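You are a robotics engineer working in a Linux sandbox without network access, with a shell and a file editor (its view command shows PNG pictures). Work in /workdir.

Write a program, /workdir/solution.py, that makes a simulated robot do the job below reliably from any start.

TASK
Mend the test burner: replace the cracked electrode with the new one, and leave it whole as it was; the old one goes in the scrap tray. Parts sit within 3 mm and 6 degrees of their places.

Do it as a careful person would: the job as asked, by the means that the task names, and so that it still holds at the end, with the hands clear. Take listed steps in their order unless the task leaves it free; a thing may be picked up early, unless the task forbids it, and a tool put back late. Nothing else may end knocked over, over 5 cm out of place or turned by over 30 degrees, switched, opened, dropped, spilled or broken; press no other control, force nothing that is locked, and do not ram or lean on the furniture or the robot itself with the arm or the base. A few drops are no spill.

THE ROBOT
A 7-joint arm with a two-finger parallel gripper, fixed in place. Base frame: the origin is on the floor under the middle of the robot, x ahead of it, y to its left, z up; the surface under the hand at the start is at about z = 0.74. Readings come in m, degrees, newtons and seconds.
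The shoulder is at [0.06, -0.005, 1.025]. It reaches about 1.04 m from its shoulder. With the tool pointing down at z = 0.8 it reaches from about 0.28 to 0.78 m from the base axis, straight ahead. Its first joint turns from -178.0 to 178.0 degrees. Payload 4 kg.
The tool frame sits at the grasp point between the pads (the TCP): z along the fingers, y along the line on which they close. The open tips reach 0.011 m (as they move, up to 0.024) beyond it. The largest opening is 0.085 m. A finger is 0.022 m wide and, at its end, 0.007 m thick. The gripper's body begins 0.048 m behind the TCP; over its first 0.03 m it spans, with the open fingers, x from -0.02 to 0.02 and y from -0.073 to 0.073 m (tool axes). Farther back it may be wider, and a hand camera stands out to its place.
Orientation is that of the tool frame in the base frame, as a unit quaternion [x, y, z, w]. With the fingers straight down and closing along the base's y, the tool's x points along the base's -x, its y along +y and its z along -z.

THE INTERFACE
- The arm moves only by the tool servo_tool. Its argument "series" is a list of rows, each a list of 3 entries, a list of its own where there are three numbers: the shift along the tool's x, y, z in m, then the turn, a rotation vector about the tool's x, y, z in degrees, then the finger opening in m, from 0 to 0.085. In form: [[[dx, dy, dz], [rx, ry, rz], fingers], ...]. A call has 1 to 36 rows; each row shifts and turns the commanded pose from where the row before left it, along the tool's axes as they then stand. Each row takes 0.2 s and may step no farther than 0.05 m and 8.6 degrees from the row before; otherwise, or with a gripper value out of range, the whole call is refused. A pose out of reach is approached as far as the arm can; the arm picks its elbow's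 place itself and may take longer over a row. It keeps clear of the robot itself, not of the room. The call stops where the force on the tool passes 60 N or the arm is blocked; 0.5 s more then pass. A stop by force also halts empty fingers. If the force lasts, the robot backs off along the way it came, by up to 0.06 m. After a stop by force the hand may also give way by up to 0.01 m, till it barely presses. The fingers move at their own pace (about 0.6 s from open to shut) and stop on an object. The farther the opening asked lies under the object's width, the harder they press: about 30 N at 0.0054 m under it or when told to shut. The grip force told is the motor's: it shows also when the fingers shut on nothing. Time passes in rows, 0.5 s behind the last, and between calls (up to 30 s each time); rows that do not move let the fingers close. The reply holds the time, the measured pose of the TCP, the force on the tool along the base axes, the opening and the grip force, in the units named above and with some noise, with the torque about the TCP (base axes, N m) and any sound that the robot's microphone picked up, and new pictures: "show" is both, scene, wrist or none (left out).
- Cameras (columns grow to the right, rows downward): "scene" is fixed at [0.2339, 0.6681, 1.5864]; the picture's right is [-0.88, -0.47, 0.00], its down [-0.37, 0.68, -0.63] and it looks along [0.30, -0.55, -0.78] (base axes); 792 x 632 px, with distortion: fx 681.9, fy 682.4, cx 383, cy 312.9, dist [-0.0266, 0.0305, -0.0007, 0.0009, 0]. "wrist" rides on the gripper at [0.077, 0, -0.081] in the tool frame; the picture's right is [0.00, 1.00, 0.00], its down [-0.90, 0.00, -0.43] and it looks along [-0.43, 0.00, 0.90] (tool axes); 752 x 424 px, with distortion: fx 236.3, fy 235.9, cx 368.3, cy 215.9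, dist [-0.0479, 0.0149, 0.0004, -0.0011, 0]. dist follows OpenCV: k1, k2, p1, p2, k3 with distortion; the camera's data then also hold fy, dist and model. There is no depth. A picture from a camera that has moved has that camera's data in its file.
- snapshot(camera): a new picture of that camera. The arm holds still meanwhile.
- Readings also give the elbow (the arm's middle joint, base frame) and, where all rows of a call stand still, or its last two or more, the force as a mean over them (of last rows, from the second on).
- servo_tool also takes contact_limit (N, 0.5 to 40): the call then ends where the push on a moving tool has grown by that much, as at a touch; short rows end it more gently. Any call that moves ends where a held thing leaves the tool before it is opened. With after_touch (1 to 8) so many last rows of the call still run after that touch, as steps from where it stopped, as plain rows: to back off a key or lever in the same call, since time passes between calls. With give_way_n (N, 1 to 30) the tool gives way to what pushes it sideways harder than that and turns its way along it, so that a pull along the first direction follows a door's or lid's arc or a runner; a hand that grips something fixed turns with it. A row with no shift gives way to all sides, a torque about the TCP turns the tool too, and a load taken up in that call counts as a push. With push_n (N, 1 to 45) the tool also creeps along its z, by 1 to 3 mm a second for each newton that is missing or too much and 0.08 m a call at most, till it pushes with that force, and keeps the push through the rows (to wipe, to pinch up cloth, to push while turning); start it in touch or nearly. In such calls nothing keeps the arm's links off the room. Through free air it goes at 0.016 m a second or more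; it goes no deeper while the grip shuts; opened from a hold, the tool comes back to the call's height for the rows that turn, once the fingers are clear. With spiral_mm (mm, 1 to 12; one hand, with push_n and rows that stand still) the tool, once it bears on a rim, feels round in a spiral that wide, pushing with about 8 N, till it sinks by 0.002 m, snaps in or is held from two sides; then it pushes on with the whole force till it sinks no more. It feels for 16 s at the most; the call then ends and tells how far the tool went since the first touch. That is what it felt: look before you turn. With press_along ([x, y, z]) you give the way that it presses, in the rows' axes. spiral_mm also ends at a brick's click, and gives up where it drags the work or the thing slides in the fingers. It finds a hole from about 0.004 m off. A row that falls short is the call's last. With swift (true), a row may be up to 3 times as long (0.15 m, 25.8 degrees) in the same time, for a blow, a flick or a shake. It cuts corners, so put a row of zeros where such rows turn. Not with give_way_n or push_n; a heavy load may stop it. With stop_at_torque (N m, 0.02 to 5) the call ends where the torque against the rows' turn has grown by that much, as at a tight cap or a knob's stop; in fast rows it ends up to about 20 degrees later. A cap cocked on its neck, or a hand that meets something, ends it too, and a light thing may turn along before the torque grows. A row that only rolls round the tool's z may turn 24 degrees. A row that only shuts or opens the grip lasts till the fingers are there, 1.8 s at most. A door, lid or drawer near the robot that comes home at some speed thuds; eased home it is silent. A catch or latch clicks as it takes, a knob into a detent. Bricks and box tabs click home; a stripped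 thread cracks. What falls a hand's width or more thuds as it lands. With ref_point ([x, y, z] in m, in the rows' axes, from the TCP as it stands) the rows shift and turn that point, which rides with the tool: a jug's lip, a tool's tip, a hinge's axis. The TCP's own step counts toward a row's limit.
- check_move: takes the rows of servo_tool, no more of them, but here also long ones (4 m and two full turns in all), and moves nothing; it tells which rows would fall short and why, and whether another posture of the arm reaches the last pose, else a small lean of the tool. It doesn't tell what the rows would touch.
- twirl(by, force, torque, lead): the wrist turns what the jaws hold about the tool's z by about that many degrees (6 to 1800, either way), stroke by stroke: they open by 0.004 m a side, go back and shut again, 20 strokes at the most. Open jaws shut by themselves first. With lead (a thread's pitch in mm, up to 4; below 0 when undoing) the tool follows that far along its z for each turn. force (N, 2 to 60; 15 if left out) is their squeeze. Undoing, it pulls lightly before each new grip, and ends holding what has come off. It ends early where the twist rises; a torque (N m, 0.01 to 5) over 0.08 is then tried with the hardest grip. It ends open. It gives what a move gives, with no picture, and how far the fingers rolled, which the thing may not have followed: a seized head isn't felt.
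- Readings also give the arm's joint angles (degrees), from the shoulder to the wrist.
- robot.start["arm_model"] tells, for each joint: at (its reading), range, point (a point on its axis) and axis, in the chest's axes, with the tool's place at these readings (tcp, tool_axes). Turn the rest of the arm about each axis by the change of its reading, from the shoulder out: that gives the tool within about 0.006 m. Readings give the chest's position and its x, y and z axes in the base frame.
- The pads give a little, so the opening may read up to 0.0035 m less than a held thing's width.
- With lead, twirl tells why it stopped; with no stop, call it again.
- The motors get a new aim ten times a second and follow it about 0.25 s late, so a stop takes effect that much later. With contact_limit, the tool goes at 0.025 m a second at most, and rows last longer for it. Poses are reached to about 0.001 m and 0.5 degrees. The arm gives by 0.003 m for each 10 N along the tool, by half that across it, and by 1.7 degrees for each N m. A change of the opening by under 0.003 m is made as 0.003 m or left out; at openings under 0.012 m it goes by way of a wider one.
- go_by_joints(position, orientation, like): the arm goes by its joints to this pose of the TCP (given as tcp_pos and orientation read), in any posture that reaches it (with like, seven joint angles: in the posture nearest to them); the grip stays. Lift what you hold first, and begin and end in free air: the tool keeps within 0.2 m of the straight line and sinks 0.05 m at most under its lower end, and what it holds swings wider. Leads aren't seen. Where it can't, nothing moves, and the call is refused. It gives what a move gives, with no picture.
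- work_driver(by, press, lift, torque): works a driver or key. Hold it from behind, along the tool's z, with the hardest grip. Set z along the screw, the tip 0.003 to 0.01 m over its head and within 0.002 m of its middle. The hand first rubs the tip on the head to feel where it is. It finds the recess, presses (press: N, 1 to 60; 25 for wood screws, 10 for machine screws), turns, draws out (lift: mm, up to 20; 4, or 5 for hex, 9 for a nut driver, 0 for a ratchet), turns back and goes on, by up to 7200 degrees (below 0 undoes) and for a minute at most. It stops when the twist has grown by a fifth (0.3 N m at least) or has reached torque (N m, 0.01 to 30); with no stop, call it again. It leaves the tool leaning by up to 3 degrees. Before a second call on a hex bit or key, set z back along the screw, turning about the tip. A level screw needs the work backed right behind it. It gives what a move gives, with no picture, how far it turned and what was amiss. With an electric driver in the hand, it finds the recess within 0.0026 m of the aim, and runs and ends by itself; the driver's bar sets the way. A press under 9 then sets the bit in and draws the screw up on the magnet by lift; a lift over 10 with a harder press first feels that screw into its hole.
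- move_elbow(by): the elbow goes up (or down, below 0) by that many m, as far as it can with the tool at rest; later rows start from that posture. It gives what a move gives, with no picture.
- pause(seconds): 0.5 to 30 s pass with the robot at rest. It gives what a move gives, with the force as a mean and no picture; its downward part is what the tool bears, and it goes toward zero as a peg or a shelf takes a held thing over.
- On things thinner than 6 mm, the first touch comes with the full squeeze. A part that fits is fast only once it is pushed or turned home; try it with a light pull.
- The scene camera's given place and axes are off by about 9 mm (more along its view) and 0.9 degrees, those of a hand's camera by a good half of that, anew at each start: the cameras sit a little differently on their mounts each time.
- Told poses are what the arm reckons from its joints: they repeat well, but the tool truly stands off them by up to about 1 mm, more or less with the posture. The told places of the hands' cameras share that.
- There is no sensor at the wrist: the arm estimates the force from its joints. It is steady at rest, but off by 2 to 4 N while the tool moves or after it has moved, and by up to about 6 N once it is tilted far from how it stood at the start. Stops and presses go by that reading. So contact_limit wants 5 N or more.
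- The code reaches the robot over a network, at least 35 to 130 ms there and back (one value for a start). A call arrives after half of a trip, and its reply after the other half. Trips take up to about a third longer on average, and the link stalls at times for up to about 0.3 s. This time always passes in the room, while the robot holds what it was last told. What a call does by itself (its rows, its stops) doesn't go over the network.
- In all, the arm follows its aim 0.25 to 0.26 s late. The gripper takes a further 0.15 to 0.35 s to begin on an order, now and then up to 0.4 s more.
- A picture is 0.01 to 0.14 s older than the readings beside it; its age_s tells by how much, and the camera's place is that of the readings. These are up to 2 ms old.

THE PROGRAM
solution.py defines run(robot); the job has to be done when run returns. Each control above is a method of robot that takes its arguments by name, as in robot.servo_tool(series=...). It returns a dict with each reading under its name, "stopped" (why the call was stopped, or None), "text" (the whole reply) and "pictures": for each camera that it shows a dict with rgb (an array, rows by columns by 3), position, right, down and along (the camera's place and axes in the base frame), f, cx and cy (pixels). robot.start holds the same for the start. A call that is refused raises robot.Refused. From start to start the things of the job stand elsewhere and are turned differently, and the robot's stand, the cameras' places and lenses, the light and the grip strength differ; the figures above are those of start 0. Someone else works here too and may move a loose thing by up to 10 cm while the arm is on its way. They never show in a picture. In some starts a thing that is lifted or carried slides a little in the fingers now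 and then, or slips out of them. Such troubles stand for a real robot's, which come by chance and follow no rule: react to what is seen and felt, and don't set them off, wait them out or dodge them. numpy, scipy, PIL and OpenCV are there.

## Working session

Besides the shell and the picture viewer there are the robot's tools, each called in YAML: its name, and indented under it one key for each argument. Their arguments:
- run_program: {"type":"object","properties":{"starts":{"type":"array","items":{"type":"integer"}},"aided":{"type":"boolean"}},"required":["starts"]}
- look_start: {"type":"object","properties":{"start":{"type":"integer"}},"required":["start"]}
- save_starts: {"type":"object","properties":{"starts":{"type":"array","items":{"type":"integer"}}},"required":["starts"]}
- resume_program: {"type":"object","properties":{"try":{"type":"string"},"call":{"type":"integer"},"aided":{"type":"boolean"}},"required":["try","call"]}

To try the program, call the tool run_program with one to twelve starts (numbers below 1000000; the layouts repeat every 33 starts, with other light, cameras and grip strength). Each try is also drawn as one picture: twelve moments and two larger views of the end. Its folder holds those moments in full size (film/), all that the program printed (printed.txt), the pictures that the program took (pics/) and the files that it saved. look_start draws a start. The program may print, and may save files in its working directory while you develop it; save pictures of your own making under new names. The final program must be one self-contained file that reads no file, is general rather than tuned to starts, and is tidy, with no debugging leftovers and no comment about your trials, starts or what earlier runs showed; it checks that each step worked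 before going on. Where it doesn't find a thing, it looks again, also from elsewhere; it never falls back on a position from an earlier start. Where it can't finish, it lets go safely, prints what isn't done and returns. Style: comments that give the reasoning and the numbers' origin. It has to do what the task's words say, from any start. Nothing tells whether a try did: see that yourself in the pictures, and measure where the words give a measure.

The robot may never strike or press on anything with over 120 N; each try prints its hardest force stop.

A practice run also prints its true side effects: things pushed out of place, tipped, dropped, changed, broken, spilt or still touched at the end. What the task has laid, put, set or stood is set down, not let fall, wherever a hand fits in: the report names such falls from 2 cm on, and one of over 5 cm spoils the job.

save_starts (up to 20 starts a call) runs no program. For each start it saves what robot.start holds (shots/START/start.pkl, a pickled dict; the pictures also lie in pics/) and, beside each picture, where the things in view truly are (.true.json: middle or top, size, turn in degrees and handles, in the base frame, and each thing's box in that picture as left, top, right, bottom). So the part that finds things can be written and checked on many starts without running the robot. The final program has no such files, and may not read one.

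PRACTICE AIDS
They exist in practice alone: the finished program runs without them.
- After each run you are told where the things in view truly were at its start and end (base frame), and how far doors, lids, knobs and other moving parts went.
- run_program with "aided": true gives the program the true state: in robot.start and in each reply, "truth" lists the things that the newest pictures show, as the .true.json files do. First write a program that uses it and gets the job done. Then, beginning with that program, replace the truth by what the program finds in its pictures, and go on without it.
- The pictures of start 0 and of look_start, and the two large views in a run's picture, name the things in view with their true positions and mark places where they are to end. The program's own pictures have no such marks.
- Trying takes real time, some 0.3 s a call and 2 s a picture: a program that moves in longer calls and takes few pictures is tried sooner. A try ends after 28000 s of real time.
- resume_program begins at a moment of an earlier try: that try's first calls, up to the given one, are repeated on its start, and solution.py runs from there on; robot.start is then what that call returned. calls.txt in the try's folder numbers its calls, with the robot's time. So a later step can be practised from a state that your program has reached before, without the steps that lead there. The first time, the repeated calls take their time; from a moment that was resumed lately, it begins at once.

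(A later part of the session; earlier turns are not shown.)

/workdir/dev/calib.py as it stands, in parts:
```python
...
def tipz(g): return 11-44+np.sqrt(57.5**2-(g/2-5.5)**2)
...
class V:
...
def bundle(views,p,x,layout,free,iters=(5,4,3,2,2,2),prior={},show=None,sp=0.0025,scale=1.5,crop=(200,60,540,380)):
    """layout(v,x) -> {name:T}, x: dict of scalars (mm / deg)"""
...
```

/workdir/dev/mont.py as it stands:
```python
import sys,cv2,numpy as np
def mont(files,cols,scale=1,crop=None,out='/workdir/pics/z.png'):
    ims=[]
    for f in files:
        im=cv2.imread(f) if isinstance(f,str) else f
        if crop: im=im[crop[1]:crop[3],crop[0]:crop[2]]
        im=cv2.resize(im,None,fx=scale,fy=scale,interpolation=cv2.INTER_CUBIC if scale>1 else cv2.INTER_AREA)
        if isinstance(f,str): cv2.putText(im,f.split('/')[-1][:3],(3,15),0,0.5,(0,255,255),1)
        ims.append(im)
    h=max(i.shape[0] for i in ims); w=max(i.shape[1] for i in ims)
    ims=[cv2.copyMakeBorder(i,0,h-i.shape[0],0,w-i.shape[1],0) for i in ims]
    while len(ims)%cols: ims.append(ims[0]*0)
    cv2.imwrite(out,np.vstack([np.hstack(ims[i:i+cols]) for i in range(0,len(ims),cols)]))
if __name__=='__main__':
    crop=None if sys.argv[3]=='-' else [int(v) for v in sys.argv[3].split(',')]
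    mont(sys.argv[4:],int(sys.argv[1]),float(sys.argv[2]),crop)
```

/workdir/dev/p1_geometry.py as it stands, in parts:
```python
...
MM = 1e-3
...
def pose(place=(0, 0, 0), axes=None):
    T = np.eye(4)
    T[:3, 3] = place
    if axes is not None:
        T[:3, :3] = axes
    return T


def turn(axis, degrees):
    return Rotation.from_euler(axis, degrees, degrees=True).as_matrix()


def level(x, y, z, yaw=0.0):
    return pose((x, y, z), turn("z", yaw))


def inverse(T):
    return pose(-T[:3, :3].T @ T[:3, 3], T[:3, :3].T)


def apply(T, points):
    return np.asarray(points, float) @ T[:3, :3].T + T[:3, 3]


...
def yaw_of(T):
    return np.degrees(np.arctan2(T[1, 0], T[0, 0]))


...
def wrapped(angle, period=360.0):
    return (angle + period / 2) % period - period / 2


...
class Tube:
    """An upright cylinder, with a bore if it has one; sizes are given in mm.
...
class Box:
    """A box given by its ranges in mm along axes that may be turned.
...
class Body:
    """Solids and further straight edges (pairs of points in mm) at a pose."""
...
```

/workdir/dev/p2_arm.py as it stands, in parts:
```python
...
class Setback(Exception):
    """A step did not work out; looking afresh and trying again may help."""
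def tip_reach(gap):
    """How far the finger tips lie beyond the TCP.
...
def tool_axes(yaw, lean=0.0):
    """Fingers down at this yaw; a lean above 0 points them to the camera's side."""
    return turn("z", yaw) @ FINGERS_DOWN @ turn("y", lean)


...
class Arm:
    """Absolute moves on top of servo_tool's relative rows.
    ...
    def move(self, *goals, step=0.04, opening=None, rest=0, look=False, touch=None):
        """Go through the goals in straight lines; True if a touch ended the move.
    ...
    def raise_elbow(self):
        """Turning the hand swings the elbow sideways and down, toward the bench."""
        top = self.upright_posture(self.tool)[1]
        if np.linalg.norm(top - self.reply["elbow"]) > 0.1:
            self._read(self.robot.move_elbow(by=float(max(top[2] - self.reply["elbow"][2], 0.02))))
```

View /workdir/pics/z.png

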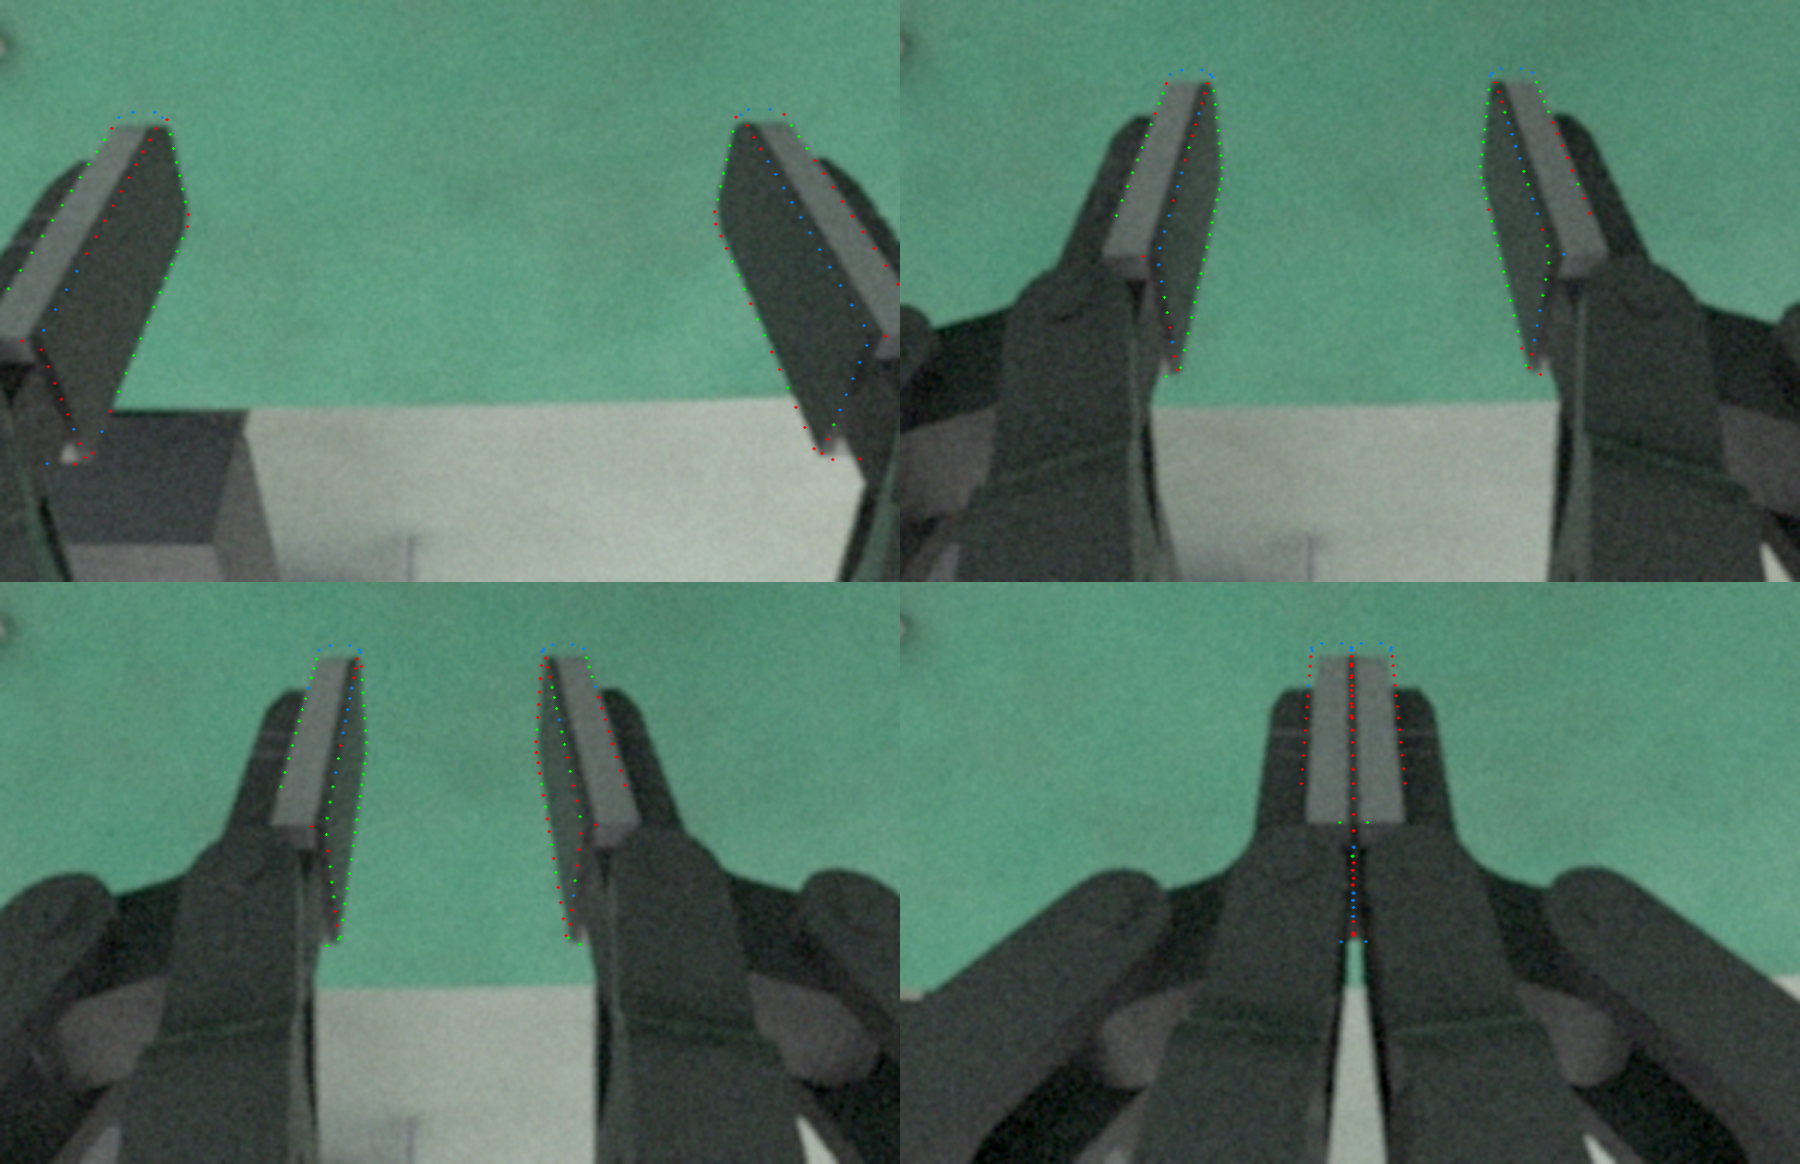

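```bash
cd /workdir; cat > dev/c3.py <<'E'
exec(open('/workdir/dev/calib.py').read())
p,x=pickle.load(open('/workdir/dev/fit2.pkl','rb'))
L=pickle.load(open('/workdir/runs/007_start0/log.pkl','rb')); L8=pickle.load(open('/workdir/runs/008_start0/log.pkl','rb')); L5=pickle.load(open('/workdir/runs/005_start0/log.pkl','rb'))
def VV(ls):
    vs=[V(l) for l in ls]
    for v in vs: v.mk='0:'; v.keys=()
    return vs
_m=models
p.update(fx=11,fy0=0,ftip=0,fte=-2.5,fo=6.5,fi=1.0,fb=37.5,bx1=28,by1=35,bz1=7,bor=9,boi=5,boz=19,wx=60,wy=80,wz=35,wix=46,wiy=66)
def models(p,gap=85):
    M=_m(p,gap)
    for s in M['hand'].solids: s.show='' 
    M['hand'].solids=[Box((-10,10),(s*(gap/2+1),s*(gap/2+5.5)),(tipz(gap)-37,tipz(gap)-4),show='') for s in (1,-1)]+[M['hand'].solids[i] for i in (1,2,4,5)]
    t=tipz(gap); g=gap/2; Ls=[]
    for s in (1,-1):
        Ls+=[((-11,s*(g+p['fy0']),t-24),(-11,s*(g+p['fy0']),t-2)),((-9,s*(g+p['fy0']),t+p['ftip']),(7,s*(g+p['fy0']),t+p['ftip'])),((11,s*(g+1),t+p['fte']),(11,s*(g+5.5),t+p['fte'])),
             ((11,s*(g+p['fo']),t-10),(11,s*(g+p['fo']),t-4)),((11,s*(g+p['fi']),t-35),(11,s*(g+p['fi']),t-4)),((11,s*(g+2),t-p['fb']),(11,s*(g+5),t-p['fb']))]
    M['hand'].lines=np.array(Ls if HAND else [[[0,0,-200],[0,1,-200]]])*MM
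    M['board']=Body([Box((-p['bx1'],p['bx1']),(-p['by1'],p['by1']),(0,p['bz1']),show='t'),Tube(0,0,p['bor'],p['bz1'],p['boz'],p['boi'],show='tm')])
    return M
HAND=True
F='fy0 ftip fte fo fi fb'.split()
bundle(VV([l for l in L if l['tag']=='pads'][:4]),p,x,lambda v,x:{'hand':v.tool},F,iters=(4,3,3,2,2),sp=0.001); print({k:round(p[k],2) for k in F})
HAND=False
import sys; sys.path.insert(0,'/workdir/dev')
outs=[]
def part(name,ls,xy,yaw,F,show,prior={},sp=0.0025,its=(4,4,3,3,3,2,2,2)):
    x.update(px=xy[0],py=xy[1],pyaw=yaw)
    bundle(VV(ls),p,x,lambda v,x:{'hand':v.tool,name:level(x['px']*MM,x['py']*MM,0.74,x['pyaw'])},['px','py','pyaw']+F,iters=its,show=show,scale=SC,crop=CR,prior=prior,sp=sp)
    print(name,{k:round(x[k],2) for k in('px','py','pyaw')},{k:round(p[k],2) for k in F}); outs.append(cv2.imread('/workdir/pics/z.png'))
SC=1.8;CR=(245,100,495,320)
p.update(lc=45,al=69)
part('support',[l for l in L+L5 if l['tag'].startswith('supP')],(420,321),0,'hr hi hz0 hz1 aw az0 az1 al lr lc'.split(),(0,1,3,5),prior={'hz1':(61,0.1)})
SC=3.6;CR=(305,140,430,250)
part('cap',[l for l in L[23:27]+L5 if l['tag'].startswith('capP')],(391,149),0,'capr capz0 capz1'.split(),(0,1,2,4))
SC=2.8125;CR=(290,130,450,270)
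part('crown',[l for l in L8+L5 if l['tag'].startswith('crownP')],(410,19),180,'fr fz0 fz1 rr ri rz nw dkr dkz'.split(),(0,1,2,3),sp=0.002)
SC=7.5;CR=(340,175,400,228)
part('new',[l for l in L8 if l['tag'].startswith('newP')],(460,-109),0,'er ez1 ecr ec0 ec1 esr'.split(),(0,2,3,4),sp=0.001,its=(3,3,2,2,2,2))
from mont import mont; mont(outs,2)
part('board',[l for l in L if l['tag'].startswith('board')],(570,-50),0,'bx1 by1 bz1 bor boi boz'.split(),None); mont(outs[:4],2)
pickle.dump((p,x),open('/workdir/dev/fit3.pkl','wb'))
E
time python3 dev/c3.py | sed 's/np.float64//g'
```

```text
rms 0.277 inl 0.98
{'fy0': (0.18), 'ftip': (0.41), 'fte': (-3.2), 'fo': (6.56), 'fi': (1.5), 'fb': (37.21)}
rms 0.334 inl 0.81
support {'px': (420.21), 'py': (320.88), 'pyaw': (-0.41)} {'hr': (17.95), 'hi': (10.81), 'hz0': (49.04), 'hz1': (60.45), 'aw': (3.97), 'az0': (50.03), 'az1': (58.96), 'al': (68.71), 'lr': (4.72), 'lc': (45.02)}
rms 0.449 inl 0.64
cap {'px': (390.64), 'py': (149.14), 'pyaw': (0.0)} {'capr': (25.23), 'capz0': (6.57), 'capz1': (13.37)}
rms 0.385 inl 0.75
crown {'px': (410.02), 'py': (19.32), 'pyaw': (180.04)} {'fr': (38.29), 'fz0': (20.58), 'fz1': (20.58), 'rr': (22.79), 'ri': (18.89), 'rz': (33.2), 'nw': (5.15), 'dkr': (8.66), 'dkz': (25.71)}
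rms 0.404 inl 0.7
new {'px': (460.51), 'py': (-109.21), 'pyaw': (0.0)} {'er': (4.05), 'ez1': (33.39), 'ecr': (7.68), 'ec0': (13.89), 'ec1': (15.06), 'esr': (3.58)}
rms 0.36 inl 0.81
board {'px': (569.95), 'py': (-49.22), 'pyaw': (0.05)} {'bx1': (28.08), 'by1': (35.07), 'bz1': (8.46), 'bor': (8.13), 'boi': (5.15), 'boz': (19.23)}
real	0m8.873s
user	0m7.960s
sys	0m0.445s
```

View /workdir/pics/z.png

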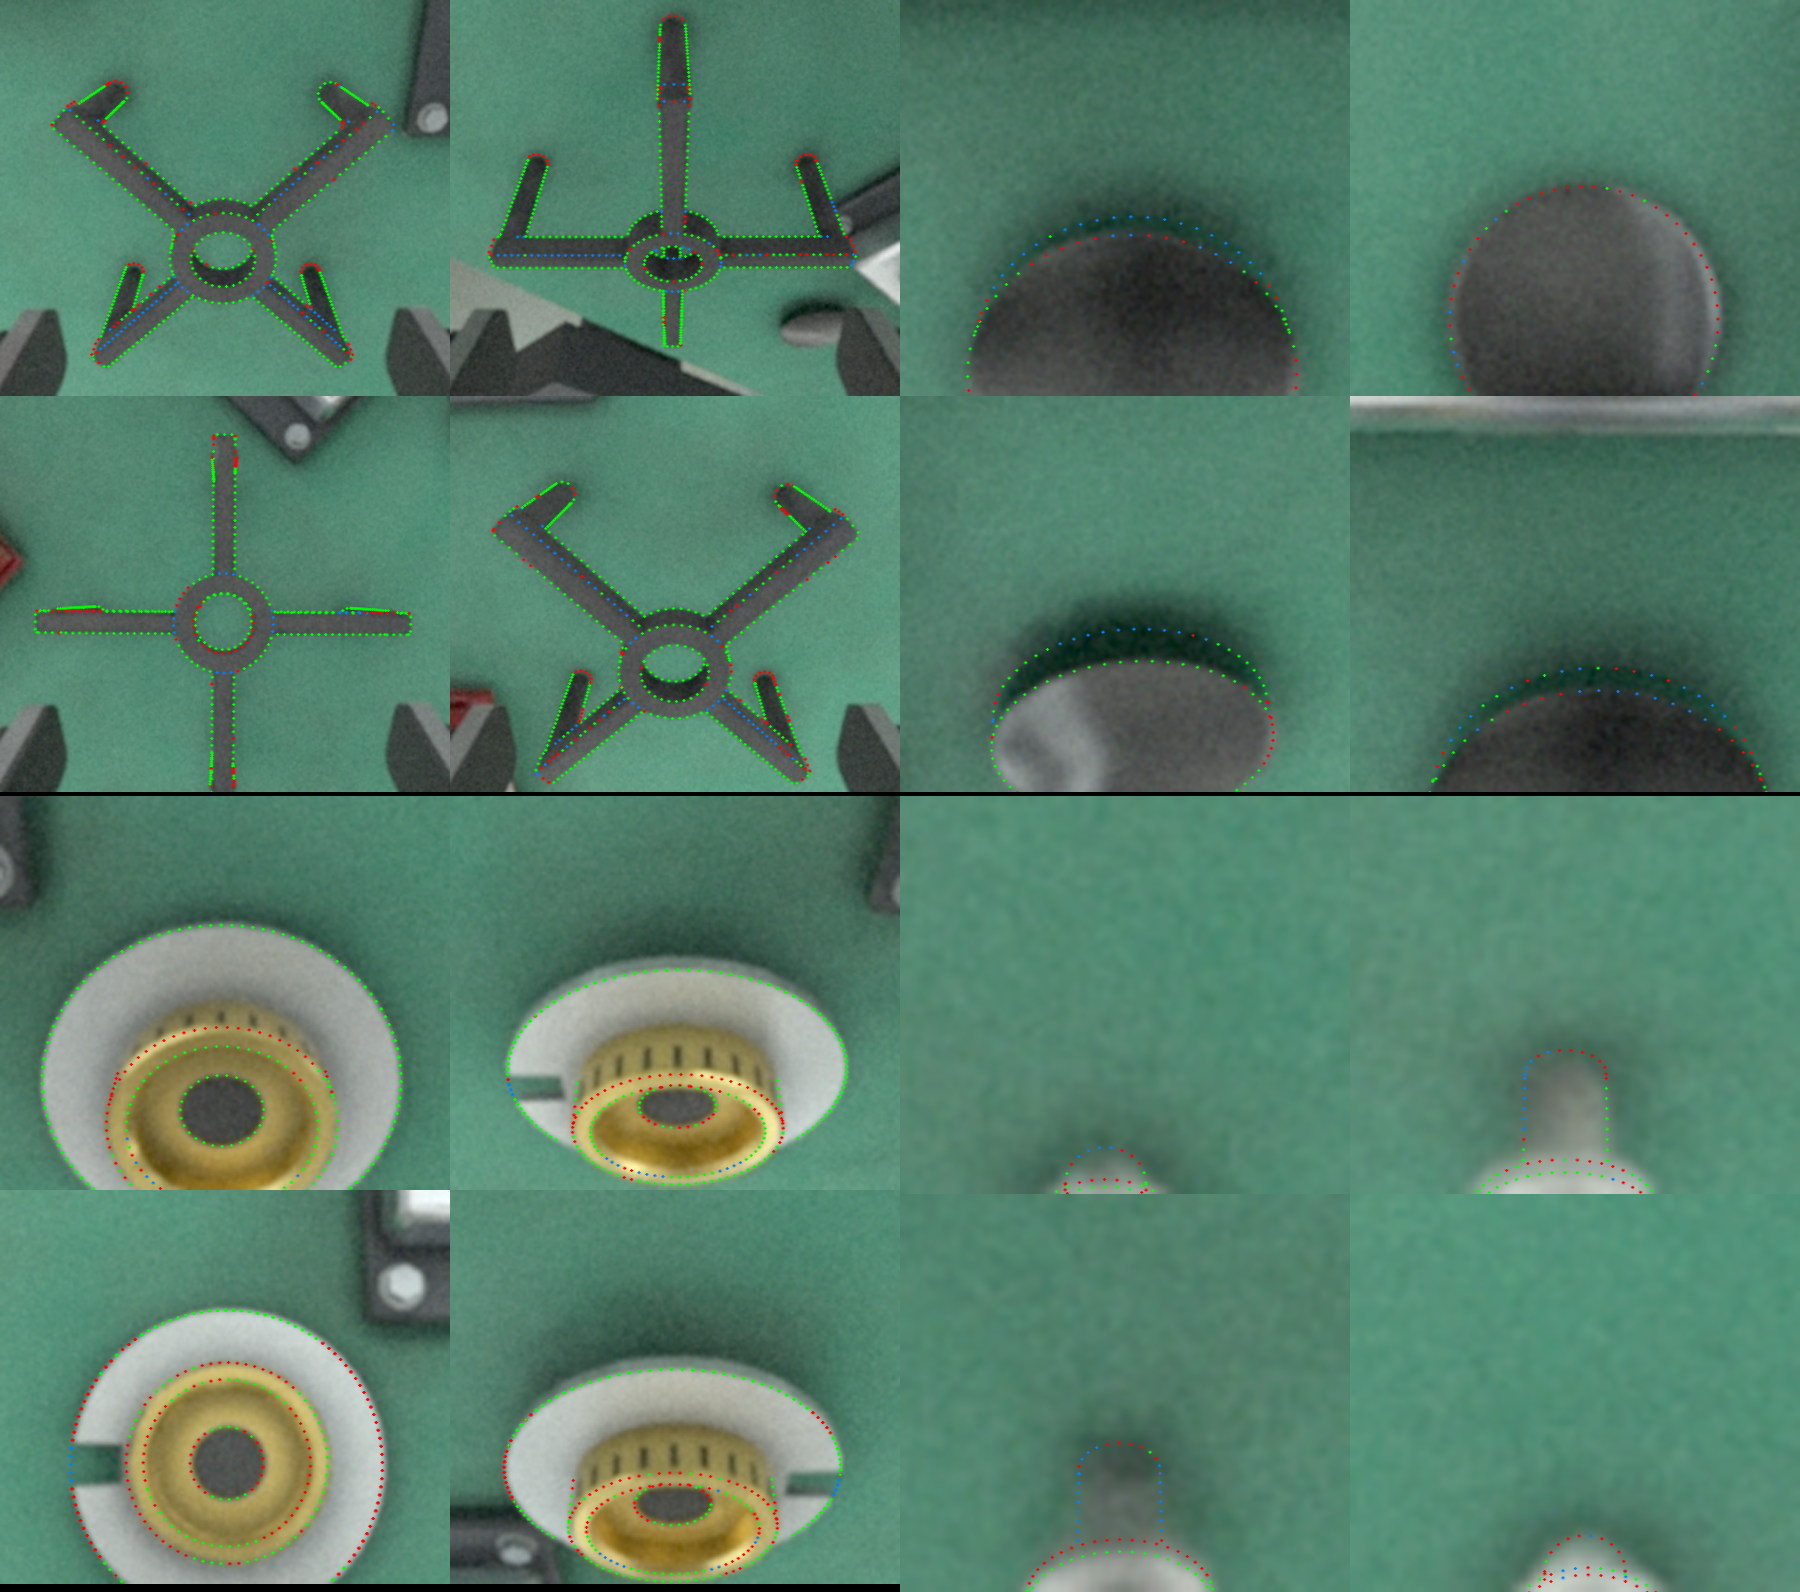

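```bash
cd /workdir; cat > dev/e6.py <<'E'
import pickle
def run(robot):
    a=Arm(robot); T={}; log=[]
    def upd(r):
        for t in r.get('truth',[]):
            if 'centre' in t:
                o=T.get(t['name'])
                if o and t['name']!=held[0] and np.linalg.norm(np.subtract(o['centre'],t['centre']))>0.004: print('   MOVED',r['time'],t['name'],o['centre'],o['yaw'],'->',t['centre'],t['yaw'],t['tilt'])
                T[t['name']]=t
            elif t['name'] not in T: T[t['name']]=dict(t,centre=t['top'][:2]+[0.757])
    held=[None]; upd(robot.start); rel=[None]
    def mv(*G,tag='',**k):
        t=a.move(*G,**k); r=a.reply; upd(r)
        extra=[l for l in r['text'].split('\n') if l.split(':')[0] not in ('time','tcp_pos','orientation','force','ft_torque','finger_gap','finger_force','joint angles','elbow','chest position','chest axes','truth',"joints allow a turn about the tool's z of")]
        if extra: print('   TEXT',tag,r['time'],extra)
        if k.get('look'):
            log.append(dict(r,tag=tag,held=held[0]))
            if held[0]:
                h=T[held[0]]; q=np.r_[apply(inverse(a.tool),h['centre'])*1000,h['tilt'],wrapped(h['yaw']-yaw_of(a.tool))]
                if rel[0] is None: rel[0]=q
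                d=q-rel[0]
                if np.abs(d).max()>1.6: print('   SLID',tag,r['time'],held[0],np.round(d,1),a.gap); rel[0]=q
        return t
    c=T['enamel cap']; B=level(c['centre'][0],c['centre'][1],0.74,c['yaw']+90); Y=c['yaw']+90
    if abs(Y)>10:
        q=np.round(turn('z',-Y)@B[:3,3]/0.01)*0.01; B[:2,3]=(turn('z',Y)@q)[:2]
    def at(p,z,yaw): return pose((p[0],p[1],0.74+z),tool_axes(yaw))
    def carry(name,P,z0,w,yaw,Q,z1,lift,yaw2=None):
        t=tip_reach(w); yaw2=yaw if yaw2 is None else yaw2
        mv(pose(np.r_[a.aim[:2,3],max(a.aim[2,3],0.88)],a.aim[:3,:3]),at(P or T[name]['centre'],0.14,yaw),opening=min(0.085,w+0.016),look=True,tag='over'); a.raise_elbow()
        for i in range(3):
            P2=P or T[name]['centre']
            mv(at(P2,z0+t+0.035,yaw),look=True,tag='pre')
            if P or np.linalg.norm(np.subtract(P2,T[name]['centre']))<0.002: break
        mv(at(P2,z0+t,yaw),step=0.01,tag='at')
        held[0]=name; rel[0]=None
        mv(opening=0,rest=3,look=True,tag='shut')
        mv(at(P2,z0+t+0.02,yaw),step=0.005,look=True,tag='lift1')
        mv(at(P2,lift+t,yaw),step=0.02,look=True,tag='lift2')
        mv(at(Q,lift+t,yaw2),step=0.03,look=True,tag='carry')
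        if a.gap<w-0.004: raise Setback('lost')
        mv(at(Q,z1+t+0.02,yaw2),step=0.02,look=True,tag='low')
        mv(at(Q,z1+t-0.001,yaw2),step=0.003,touch=12,look=True,tag='down')
        mv(opening=min(0.085,w+0.016),rest=3,look=True,tag='open'); held[0]=None
        print(name,'set',T[name]['centre'],T[name]['yaw'],T[name]['tilt'],'aim',np.round(Q[:2],4))
    W=lambda u,v: list(apply(B,(u,v,0)))
    try:
        carry('pan support',W(0,0),0.079,0.036,Y+90,W(-0.10,0.17),0.049,0.13)
        carry('enamel cap',W(0,0),0.064,0.051,Y+180,W(0.03,0.15),0.004,0.09)
        carry('flame crown',W(0,0),0.056,0.046,Y+180,W(-0.15,0.02),0.024,0.11)
        tr=np.array(T['scrap tray']['centre']); tr[:2]-=(turn('z',Y)@[0.015,0.04,0])[:2]
        carry('cracked electrode',W(-0.031,0),0.055,0.008,Y+180,list(tr),0.028,0.10)
        carry('new electrode',None,0.022+T['new electrode']['foot_top_z'][0]-0.74,0.008,Y+180,W(-0.031,0),0.055,0.10)
        carry('flame crown',None,0.024,0.046,Y+180,W(0,0),0.056,0.11)
        carry('enamel cap',None,0.004,0.051,Y+180,W(0,0),0.064,0.09)
        carry('pan support',None,0.049,0.036,Y+90,W(0,0),0.079,0.13)
        mv(at(W(0,0),0.2,Y+90),look=True)
    except Setback as e:
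        print('SETBACK',e,a.reply['time']); print(a.reply['text'].split('truth')[0][:100]); mv(rest=5,look=True,tag='after'); print(T.get(held[0]))
    pickle.dump(log,open('log.pkl','wb'))
E
cat dev/p1_geometry.py dev/p2_arm.py dev/e6.py > solution.py; df -h /workdir | tail -1
```

```text
/dev/vda        252G  1.7G   80G   3% /
```

run_program:
  starts: [3,4,5,16,29,32]
  aided: true

```text
start 3: the program ran to its end; ended at 157 s after 81 calls; force stops 0; side effects: none; picture: runs/009_start3/film.png
truly, at the start (base frame, m): new electrode middle [0.566, 0.219, 0.759], turned -61.0 degrees; flame crown middle [0.403, 0.403, 0.789], turned -135.0 degrees; enamel cap middle [0.403, 0.403, 0.807], turned -45.0 degrees; pan support middle [0.403, 0.403, 0.801], turned -45.0 degrees; cracked electrode middle [0.381, 0.381, 0.792], turned -45.0 degrees; scrap tray top [0.226, 0.65, 0.746], turned -45.0 degrees; electrode board middle [0.58, 0.297, 0.749], turned -45.0 degrees; leaflet middle [0.54, 0.664, 0.873], turned -33.0 degrees
truly, at the end (base frame, m): new electrode middle [0.382, 0.382, 0.792], turned -61.0 degrees; flame crown middle [0.403, 0.403, 0.789], turned -135.0 degrees; enamel cap middle [0.403, 0.403, 0.807], turned -45.0 degrees; pan support middle [0.404, 0.404, 0.801], turned -45.0 degrees; cracked electrode middle [0.243, 0.611, 0.765], turned -45.0 degrees; scrap tray top [0.226, 0.651, 0.746], turned -45.0 degrees; electrode board middle [0.58, 0.297, 0.749], turned -45.0 degrees; leaflet middle [0.54, 0.664, 0.873], turned -33.0 degrees; scrap tray middle [0.226, 0.651, 0.757], turned -45.0 degrees
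   TEXT shut 11.9 ['mean force: [0.97, -0.13, 0.79]']
   TEXT open 23.0 ['mean force: [0.82, -0.06, 1.38]']
pan support set [0.212, 0.454, 0.771] -45.0 0 aim [0.2121 0.4525]
   TEXT shut 31.5 ['mean force: [-0.99, 1.2, 1.5]']
   TEXT open 42.7 ['mean force: [0.11, 1.01, 0.44]']
enamel cap set [0.318, 0.531, 0.747] -45.0 0 aim [0.3182 0.5303]
   TEXT shut 50.2 ['mean force: [1.02, -0.47, 0.74]']
   TEXT open 61.2 ['mean force: [-0.65, 0.72, 1.05]']
flame crown set [0.283, 0.311, 0.757] -135.0 0 aim [0.2828 0.3111]
   TEXT shut 68.1 ['mean force: [0.38, 0.51, 1.93]']
   TEXT open 79.5 ['mean force: [1.05, 0.62, 1.1]']
cracked electrode set [0.243, 0.611, 0.765] -45.0 0 aim [0.2437 0.6111]
   TEXT shut 88.3 ['mean force: [1.92, 0.31, 0.34]']
   TEXT open 99.4 ['mean force: [0.78, 0.52, 0.54]']
new electrode set [0.382, 0.382, 0.792] -61.0 0 aim [0.3811 0.3811]
   TEXT shut 106.4 ['mean force: [1.58, -0.37, -0.15]']
   SLID lift1 108.4 flame crown [-1.000e-01 -3.000e-01 -5.000e-01  0.000e+00 -3.599e+02] 0.046
   SLID lift2 110.2 flame crown [3.000e-01 3.000e-01 4.000e-01 0.000e+00 3.599e+02] 0.046
   SLID carry 112.3 flame crown [-6.000e-01 -3.000e-01 -2.000e-01  1.000e+00 -3.599e+02] 0.046
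   TEXT open 117.5 ['mean force: [1.49, 0.94, 1.02]']
flame crown set [0.403, 0.403, 0.789] -135.0 0 aim [0.4031 0.4031]
   TEXT shut 125.2 ['mean force: [0.27, 0.79, 0.06]']
   TEXT open 135.8 ['mean force: [1.3, 0.51, 1.92]']
enamel cap set [0.403, 0.403, 0.807] -45.0 0 aim [0.4031 0.4031]
   TEXT shut 143.7 ['mean force: [0.47, 0.28, -0.2]']
   TEXT open 155.2 ['mean force: [0.51, -0.15, -0.03]']
pan support set [0.404, 0.404, 0.801] -45.0 0 aim [0.4031 0.4031]

start 4: the program ran to its end; ended at 141 s after 71 calls; force stops 0; side effects: none; picture: runs/009_start4/film.png
truly, at the start (base frame, m): new electrode middle [0.471, 0.262, 0.759], turned -141.0 degrees; flame crown middle [0.403, 0.403, 0.789], turned -135.0 degrees; enamel cap middle [0.403, 0.403, 0.807], turned -45.0 degrees; pan support middle [0.403, 0.403, 0.801], turned -45.0 degrees; cracked electrode middle [0.381, 0.381, 0.792], turned -45.0 degrees; scrap tray top [0.226, 0.65, 0.746], turned -45.0 degrees; scrap tray middle [0.226, 0.65, 0.757], turned -45.0 degrees; electrode board middle [0.58, 0.297, 0.749], turned -45.0 degrees; leaflet middle [0.645, 0.527, 0.873], turned -38.0 degrees
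truly, at the end (base frame, m): new electrode middle [0.381, 0.381, 0.792], turned -142.0 degrees; flame crown middle [0.403, 0.403, 0.789], turned -135.0 degrees; enamel cap middle [0.331, 0.631, 0.747], turned -38.0 degrees; pan support middle [0.212, 0.453, 0.771], turned -45.0 degrees; cracked electrode middle [0.245, 0.625, 0.753], turned 25.0 degrees; electrode board middle [0.58, 0.297, 0.749], turned -45.0 degrees; leaflet middle [0.645, 0.527, 0.873], turned -38.0 degrees; scrap tray middle [0.215, 0.655, 0.757], turned -38.0 degrees
   TEXT shut 13.5 ['mean force: [0.22, -0.95, 0.69]']
   TEXT open 25.5 ['mean force: [0.45, -2.03, -3.47]']
pan support set [0.212, 0.453, 0.771] -45.0 0 aim [0.2121 0.4525]
   TEXT shut 33.8 ['mean force: [-0.42, -0.49, -0.04]']
   TEXT open 45.2 ['mean force: [0.13, -0.95, -1.63]']
enamel cap set [0.318, 0.531, 0.747] -45.0 0 aim [0.3182 0.5303]
   TEXT shut 53.1 ['mean force: [0.14, 0.99, -2.33]']
   SLID carry 58.5 flame crown [8.000e-01 3.000e-01 0.000e+00 0.000e+00 3.599e+02] 0.046
   SLID low 60.3 flame crown [-1.000e-01 -5.000e-01  3.000e-01  0.000e+00 -3.599e+02] 0.046
   TEXT open 64.7 ['mean force: [0.19, -1.5, -1.78]']
flame crown set [0.283, 0.311, 0.757] -135.0 0 aim [0.2828 0.3111]
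   TEXT shut 71.9 ['mean force: [0.99, -1.34, -0.64]']
   TEXT open 83.6 ['mean force: [0.48, -0.95, -2.19]']
cracked electrode set [0.244, 0.611, 0.765] -45.0 0 aim [0.2437 0.6111]
   TEXT shut 92.6 ['mean force: [1.17, -1.81, -3.12]']
   TEXT open 103.8 ['mean force: [-0.32, -1.28, -1.52]']
new electrode set [0.381, 0.381, 0.792] -142.0 0 aim [0.3811 0.3811]
   TEXT shut 111.1 ['mean force: [1.02, -1.12, -2.34]']
   TEXT open 122.5 ['mean force: [0.15, -0.99, -0.48]']
flame crown set [0.403, 0.403, 0.789] -135.0 0 aim [0.4031 0.4031]
   MOVED 125.9 enamel cap [0.318, 0.531, 0.747] -45.0 -> [0.321, 0.537, 0.747] -45.0 0
   MOVED 126.7 enamel cap [0.321, 0.537, 0.747] -45.0 -> [0.356, 0.607, 0.747] -45.0 0
   MOVED 130.2 cracked electrode [0.244, 0.611, 0.765] -45.0 -> [0.271, 0.59, 0.771] -34.0 40
   MOVED 130.2 scrap tray [0.226, 0.65, 0.757] -45.0 -> [0.237, 0.64, 0.789] -45.0 25
   MOVED 132.7 cracked electrode [0.271, 0.59, 0.771] -34.0 -> [0.246, 0.623, 0.753] 26.0 102
   MOVED 132.7 scrap tray [0.237, 0.64, 0.789] -45.0 -> [0.218, 0.653, 0.757] -39.0 0
   TEXT shut 132.7 ['mean force: [1.12, -1.2, 2.24]']
   SLID lift1 134.6 enamel cap [  0.6  -3.   24.5 -30.   -2. ] 0.0
   SLID lift2 136.4 enamel cap [-0.1  0.1 65.8  0.  -0. ] 0.0
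   SLID carry 139.1 enamel cap [ 110.4 -178.     0.2    0.     0. ] 0.0
SETBACK lost 139.1
time: 139.1
tcp_pos: [0.4037, 0.4031, 0.8512]
orientation: [0.923, 0.384, 0.002, 0.0]
force: [-0.8, 
   TEXT after 140.9 ['mean force: [-0.91, 0.68, -1.19]']
{'name': 'enamel cap', 'centre': [0.331, 0.631, 0.747], 'size': [0.051, 0.051, 0.014], 'yaw': -38.0, 'tilt': 0, 'foot_top_z': [0.74, 0.754]}

start 5: the program ran to its end; ended at 67 s after 34 calls; force stops 0; side effects: burner crown is still touched; picture: runs/009_start5/film.png
truly, at the start (base frame, m): new electrode middle [0.536, 0.36, 0.759], turned 140.0 degrees; flame crown middle [0.439, 0.438, 0.789], turned -135.0 degrees; enamel cap middle [0.438, 0.438, 0.807], turned -45.0 degrees; pan support middle [0.438, 0.438, 0.801], turned -45.0 degrees; cracked electrode middle [0.417, 0.416, 0.792], turned -45.0 degrees; scrap tray top [0.262, 0.686, 0.746], turned -45.0 degrees; electrode board middle [0.615, 0.332, 0.749], turned -45.0 degrees
truly, at the end (base frame, m): new electrode middle [0.536, 0.36, 0.759], turned 140.0 degrees; flame crown middle [0.42, 0.421, 0.828], turned -135.0 degrees; enamel cap middle [0.353, 0.566, 0.747], turned -45.0 degrees; pan support middle [0.249, 0.487, 0.771], turned -45.0 degrees; scrap tray top [0.262, 0.686, 0.746], turned -45.0 degrees; electrode board middle [0.615, 0.332, 0.749], turned -45.0 degrees; leaflet middle [0.688, 0.566, 0.873], turned -40.0 degrees; scrap tray middle [0.262, 0.686, 0.757], turned -45.0 degrees
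   TEXT shut 11.5 ['mean force: [-0.7, 1.66, 1.29]']
   TEXT open 22.6 ['mean force: [-0.21, 1.46, 1.4]']
pan support set [0.249, 0.487, 0.771] -45.0 0 aim [0.2475 0.4879]
   TEXT shut 30.6 ['mean force: [-0.63, 1.84, 1.25]']
   TEXT open 41.6 ['mean force: [-0.01, 1.89, -0.4]']
enamel cap set [0.353, 0.566, 0.747] -45.0 0 aim [0.3536 0.5657]
   TEXT shut 48.7 ['mean force: [-2.05, 0.79, 0.49]']
   TEXT open 59.8 ['mean force: [-0.63, 1.77, 1.36]']
flame crown set [0.318, 0.347, 0.757] -135.0 0 aim [0.3182 0.3465]
   MOVED 62.6 flame crown [0.318, 0.347, 0.757] -135.0 -> [0.417, 0.416, 0.844] -135.0 0
   MOVED 63.4 flame crown [0.417, 0.416, 0.844] -135.0 -> [0.418, 0.417, 0.829] -135.0 5
SETBACK the arm fell short of its goal 65.2
time: 65.2
tcp_pos: [0.4198, 0.4204, 0.8534]
orientation: [0.924, 0.381, 0.01, -0.003]
force: [-5.6,
   MOVED 66.7 flame crown [0.418, 0.417, 0.829] -135.0 -> [0.42, 0.421, 0.828] -135.0 0
   TEXT after 66.7 ['mean force: [-5.45, -5.73, 51.62]']
None

start 16: the program ran to its end; ended at 157 s after 82 calls; force stops 0; side effects: none; picture: runs/009_start16/film.png
truly, at the start (base frame, m): new electrode middle [0.43, 0.005, 0.759], turned 119.0 degrees; flame crown middle [0.52, 0.2, 0.789], turned 180.0 degrees; enamel cap middle [0.52, 0.2, 0.807], turned -90.0 degrees; pan support middle [0.52, 0.2, 0.801], turned -90.0 degrees; cracked electrode middle [0.489, 0.2, 0.792], turned -90.0 degrees; scrap tray top [0.57, 0.5, 0.746], turned -90.0 degrees; electrode board middle [0.57, 0.0, 0.749], turned -90.0 degrees
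truly, at the end (base frame, m): new electrode middle [0.489, 0.2, 0.792], turned 119.0 degrees; flame crown middle [0.52, 0.201, 0.789], turned 179.0 degrees; enamel cap middle [0.52, 0.2, 0.807], turned -90.0 degrees; pan support middle [0.52, 0.201, 0.801], turned -91.0 degrees; cracked electrode middle [0.555, 0.46, 0.765], turned -108.0 degrees; scrap tray top [0.57, 0.5, 0.746], turned -90.0 degrees; electrode board middle [0.57, 0.0, 0.749], turned -90.0 degrees; leaflet middle [0.81, 0.151, 0.873], turned -77.0 degrees; scrap tray middle [0.57, 0.5, 0.757], turned -90.0 degrees
   TEXT shut 13.3 ['mean force: [0.83, -0.47, 0.87]']
   TEXT open 25.4 ['mean force: [0.35, -0.2, -0.98]']
pan support set [0.42, 0.37, 0.771] -90.0 0 aim [0.42 0.37]
   TEXT shut 33.3 ['mean force: [0.16, 0.76, -0.37]']
   TEXT open 44.1 ['mean force: [-0.15, -0.56, 1.3]']
enamel cap set [0.55, 0.35, 0.747] -90.0 0 aim [0.55 0.35]
   TEXT shut 51.1 ['mean force: [0.17, -0.5, -0.16]']
   SLID lift2 54.1 flame crown [ 1.000e-01 -4.000e-01  3.000e-01  0.000e+00 -3.599e+02] 0.0459
   TEXT open 61.9 ['mean force: [0.26, -0.04, 0.97]']
flame crown set [0.37, 0.221, 0.757] 180.0 0 aim [0.37 0.22]
   TEXT shut 69.0 ['mean force: [1.81, 0.02, -0.02]']
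   SLID carry 74.8 cracked electrode [ -0.2   0.4   0.1  -1.  -19. ] 0.0076
   TEXT open 80.3 ['mean force: [-0.11, 0.65, -0.16]']
cracked electrode set [0.555, 0.46, 0.765] -108.0 0 aim [0.555 0.46 ]
   TEXT shut 89.0 ['mean force: [0.09, -0.12, -0.9]']
   TEXT open 100.2 ['mean force: [-0.39, 0.16, -0.69]']
new electrode set [0.489, 0.2, 0.792] 119.0 0 aim [0.489 0.2  ]
   TEXT shut 106.7 ['mean force: [0.53, -0.77, -0.59]']
   TEXT open 117.7 ['mean force: [0.79, -0.57, 0.73]']
   SLID open 117.7 flame crown [ -0.9  -1.2  -1.    0.  359. ] 0.0619
flame crown set [0.52, 0.201, 0.789] 179.0 0 aim [0.52 0.2 ]
   TEXT shut 125.3 ['mean force: [0.85, 0.31, 1.36]']
   TEXT open 135.9 ['mean force: [0.72, -0.06, 0.16]']
enamel cap set [0.52, 0.2, 0.807] -90.0 0 aim [0.52 0.2 ]
   TEXT shut 143.9 ['mean force: [0.26, 0.29, -0.2]']
   TEXT open 155.4 ['mean force: [-0.02, -0.05, 0.41]']
pan support set [0.52, 0.201, 0.801] -91.0 0 aim [0.52 0.2 ]

start 29: the program ran to its end; ended at 158 s after 82 calls; force stops 0; side effects: none; picture: runs/009_start29/film.png
truly, at the start (base frame, m): new electrode middle [0.491, -0.06, 0.759], turned -85.0 degrees; flame crown middle [0.52, 0.1, 0.789], turned 180.0 degrees; enamel cap middle [0.52, 0.1, 0.807], turned -90.0 degrees; pan support middle [0.52, 0.1, 0.801], turned -90.0 degrees; cracked electrode middle [0.489, 0.1, 0.792], turned -90.0 degrees; scrap tray top [0.57, 0.4, 0.746], turned -90.0 degrees; scrap tray middle [0.57, 0.4, 0.757], turned -90.0 degrees
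truly, at the end (base frame, m): new electrode middle [0.489, 0.1, 0.792], turned -84.0 degrees; flame crown middle [0.521, 0.1, 0.789], turned -180.0 degrees; enamel cap middle [0.52, 0.1, 0.807], turned -90.0 degrees; pan support middle [0.52, 0.1, 0.801], turned -90.0 degrees; cracked electrode middle [0.555, 0.36, 0.765], turned -90.0 degrees; scrap tray top [0.57, 0.4, 0.746], turned -90.0 degrees; electrode board middle [0.57, -0.1, 0.749], turned -90.0 degrees; leaflet middle [0.83, 0.11, 0.873], turned -87.0 degrees; scrap tray middle [0.57, 0.4, 0.757], turned -90.0 degrees
   TEXT shut 13.0 ['mean force: [0.23, -0.7, 0.35]']
   TEXT open 24.3 ['mean force: [-0.08, -2.24, -0.33]']
pan support set [0.42, 0.27, 0.771] -90.0 0 aim [0.42 0.27]
   TEXT shut 32.3 ['mean force: [0.79, -2.14, 0.91]']
   TEXT open 43.3 ['mean force: [-0.03, -0.71, 0.75]']
enamel cap set [0.551, 0.25, 0.747] -90.0 0 aim [0.55 0.25]
   TEXT shut 50.2 ['mean force: [0.15, -1.6, -0.12]']
   TEXT open 61.2 ['mean force: [0.0, -0.14, 1.44]']
flame crown set [0.369, 0.12, 0.757] 180.0 0 aim [0.37 0.12]
   TEXT shut 68.3 ['mean force: [-0.6, -1.98, 0.6]']
   TEXT open 79.7 ['mean force: [-0.61, -1.83, 0.06]']
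cracked electrode set [0.555, 0.36, 0.765] -90.0 0 aim [0.555 0.36 ]
   TEXT shut 88.3 ['mean force: [0.35, -1.04, 0.35]']
   TEXT open 99.3 ['mean force: [-0.33, -0.96, 1.06]']
new electrode set [0.489, 0.1, 0.792] -84.0 0 aim [0.489 0.1  ]
   TEXT shut 106.4 ['mean force: [-0.17, -1.69, 0.11]']
   TEXT open 117.7 ['mean force: [0.0, -1.4, 0.48]']
flame crown set [0.521, 0.1, 0.789] -180.0 0 aim [0.52 0.1 ]
   TEXT shut 125.6 ['mean force: [-0.06, -1.22, -0.58]']
   TEXT open 136.9 ['mean force: [0.26, -1.85, 0.37]']
enamel cap set [0.52, 0.1, 0.807] -90.0 0 aim [0.52 0.1 ]
   TEXT shut 144.9 ['mean force: [0.86, -1.94, -0.15]']
   TEXT open 156.1 ['mean force: [0.38, -1.43, 0.4]']
pan support set [0.52, 0.1, 0.801] -90.0 0 aim [0.52 0.1 ]

start 32: the program ran to its end; ended at 161 s after 83 calls; force stops 0; side effects: none; picture: runs/009_start32/film.png
truly, at the start (base frame, m): new electrode middle [0.477, -0.061, 0.759], turned -160.0 degrees; flame crown middle [0.52, 0.1, 0.789], turned 180.0 degrees; enamel cap middle [0.52, 0.1, 0.807], turned -90.0 degrees; pan support middle [0.52, 0.1, 0.801], turned -90.0 degrees; cracked electrode middle [0.489, 0.1, 0.792], turned -90.0 degrees; scrap tray top [0.57, 0.4, 0.746], turned -90.0 degrees; scrap tray middle [0.57, 0.4, 0.757], turned -90.0 degrees
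truly, at the end (base frame, m): new electrode middle [0.489, 0.1, 0.792], turned -160.0 degrees; flame crown middle [0.52, 0.099, 0.789], turned 179.0 degrees; enamel cap middle [0.52, 0.1, 0.807], turned -90.0 degrees; pan support middle [0.52, 0.1, 0.801], turned -90.0 degrees; cracked electrode middle [0.555, 0.36, 0.765], turned -90.0 degrees; scrap tray top [0.57, 0.4, 0.746], turned -90.0 degrees; electrode board middle [0.57, -0.1, 0.749], turned -90.0 degrees; leaflet middle [0.794, 0.105, 0.873], turned -83.0 degrees; scrap tray middle [0.57, 0.4, 0.757], turned -90.0 degrees
   TEXT shut 15.5 ['mean force: [-0.45, -1.38, 2.5]']
   TEXT open 27.0 ['mean force: [-1.48, -1.4, 1.04]']
pan support set [0.421, 0.27, 0.771] -90.0 0 aim [0.42 0.27]
   TEXT shut 35.8 ['mean force: [-1.17, -0.15, 1.68]']
   TEXT open 46.6 ['mean force: [0.13, -0.47, 0.67]']
enamel cap set [0.55, 0.25, 0.747] -90.0 0 aim [0.55 0.25]
   TEXT shut 53.8 ['mean force: [-1.14, -0.34, 0.41]']
   SLID lift1 55.6 flame crown [ 3.000e-01  5.000e-01 -1.000e-01  0.000e+00  3.599e+02] 0.0461
   SLID low 60.7 flame crown [-2.000e-01  2.000e-01 -1.000e-01  0.000e+00 -3.599e+02] 0.0461
   SLID down 63.3 flame crown [5.000e-01 4.000e-01 3.000e-01 0.000e+00 3.599e+02] 0.0461
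   TEXT open 64.9 ['mean force: [0.14, -0.87, 2.27]']
   SLID open 64.9 flame crown [-0.  -0.1 -2.2  0.   0. ] 0.0621
flame crown set [0.37, 0.12, 0.757] 180.0 0 aim [0.37 0.12]
   TEXT shut 72.2 ['mean force: [-0.9, -0.26, 0.05]']
   TEXT open 83.8 ['mean force: [-1.09, -1.68, 0.91]']
cracked electrode set [0.555, 0.36, 0.765] -90.0 0 aim [0.555 0.36 ]
   TEXT shut 92.5 ['mean force: [-0.15, 0.26, 1.2]']
   TEXT open 103.7 ['mean force: [0.32, -1.86, 1.92]']
new electrode set [0.489, 0.1, 0.792] -160.0 0 aim [0.489 0.1  ]
   TEXT shut 110.6 ['mean force: [-0.26, 0.36, 0.48]']
   TEXT open 121.8 ['mean force: [-1.01, -0.26, 0.82]']
   SLID open 121.8 flame crown [ 1.00e-01  1.30e+00 -7.00e-01 -1.00e+00  3.59e+02] 0.0621
flame crown set [0.52, 0.099, 0.789] 179.0 0 aim [0.52 0.1 ]
   TEXT shut 129.1 ['mean force: [-0.86, -0.21, 1.43]']
   TEXT open 139.9 ['mean force: [-1.21, -0.1, 1.82]']
enamel cap set [0.52, 0.1, 0.807] -90.0 0 aim [0.52 0.1 ]
   TEXT shut 148.2 ['mean force: [0.48, -1.54, 2.17]']
   TEXT open 159.6 ['mean force: [-0.39, -1.02, 0.53]']
pan support set [0.52, 0.1, 0.801] -90.0 0 aim [0.52 0.1 ]
```

```bash
cd /workdir; python3 - <<'E'
import sys,pickle,glob; sys.path.insert(0,'dev')
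from mont import *
for c in ('wrist','scene'):
    rows=[]
    for s in range(33):
        im=pickle.load(open(f'shots/{s}/start.pkl','rb'))['pictures'][c]['rgb'].astype(np.float32)
        b=cv2.GaussianBlur(im,(0,0),1.5); R,G,B=b[...,0],b[...,1],b[...,2]
        m=((G-R)/(G+R+10)>0.2)&(G>B)&(G>40)
        med=np.median(b[m],0); rows.append(np.r_[med,(med[1]-med[0])/(med[1]+med[0]),(med[1]-med[2])/(med[1]+med[2]),(im-b)[m].std(),m.mean()])
    rows=np.array(rows); np.set_printoptions(suppress=True,precision=2); print(c,'\n',rows.min(0),'\n',np.median(rows,0),'\n',rows.max(0))
ims=[]
for s in (3,4,16,32):
    L=pickle.load(open(f'runs/009_start{s}/log.pkl','rb'))
    sel=[l for l in L if l['tag']=='low']
    for k in (4,5,6,7):
        ims.append(sel[min(k,len(sel)-1)]['pictures']['wrist']['rgb'][...,::-1])
mont(ims,4,1.7,(235,140,505,340))
E
```

```text
wrist 
 [45.04 91.19 70.17  0.31  0.07  1.4   0.21] 
 [ 59.25 119.49  93.54   0.34   0.12   2.14   0.3 ] 
 [ 83.66 169.03 138.32   0.38   0.17   3.24   0.57]
scene 
 [37.18 76.58 58.84  0.29  0.08  0.98  0.25] 
 [ 55.7  108.8   86.     0.33   0.12   1.67   0.34] 
 [ 77.79 146.31 117.47   0.39   0.17   2.81   0.46]
```

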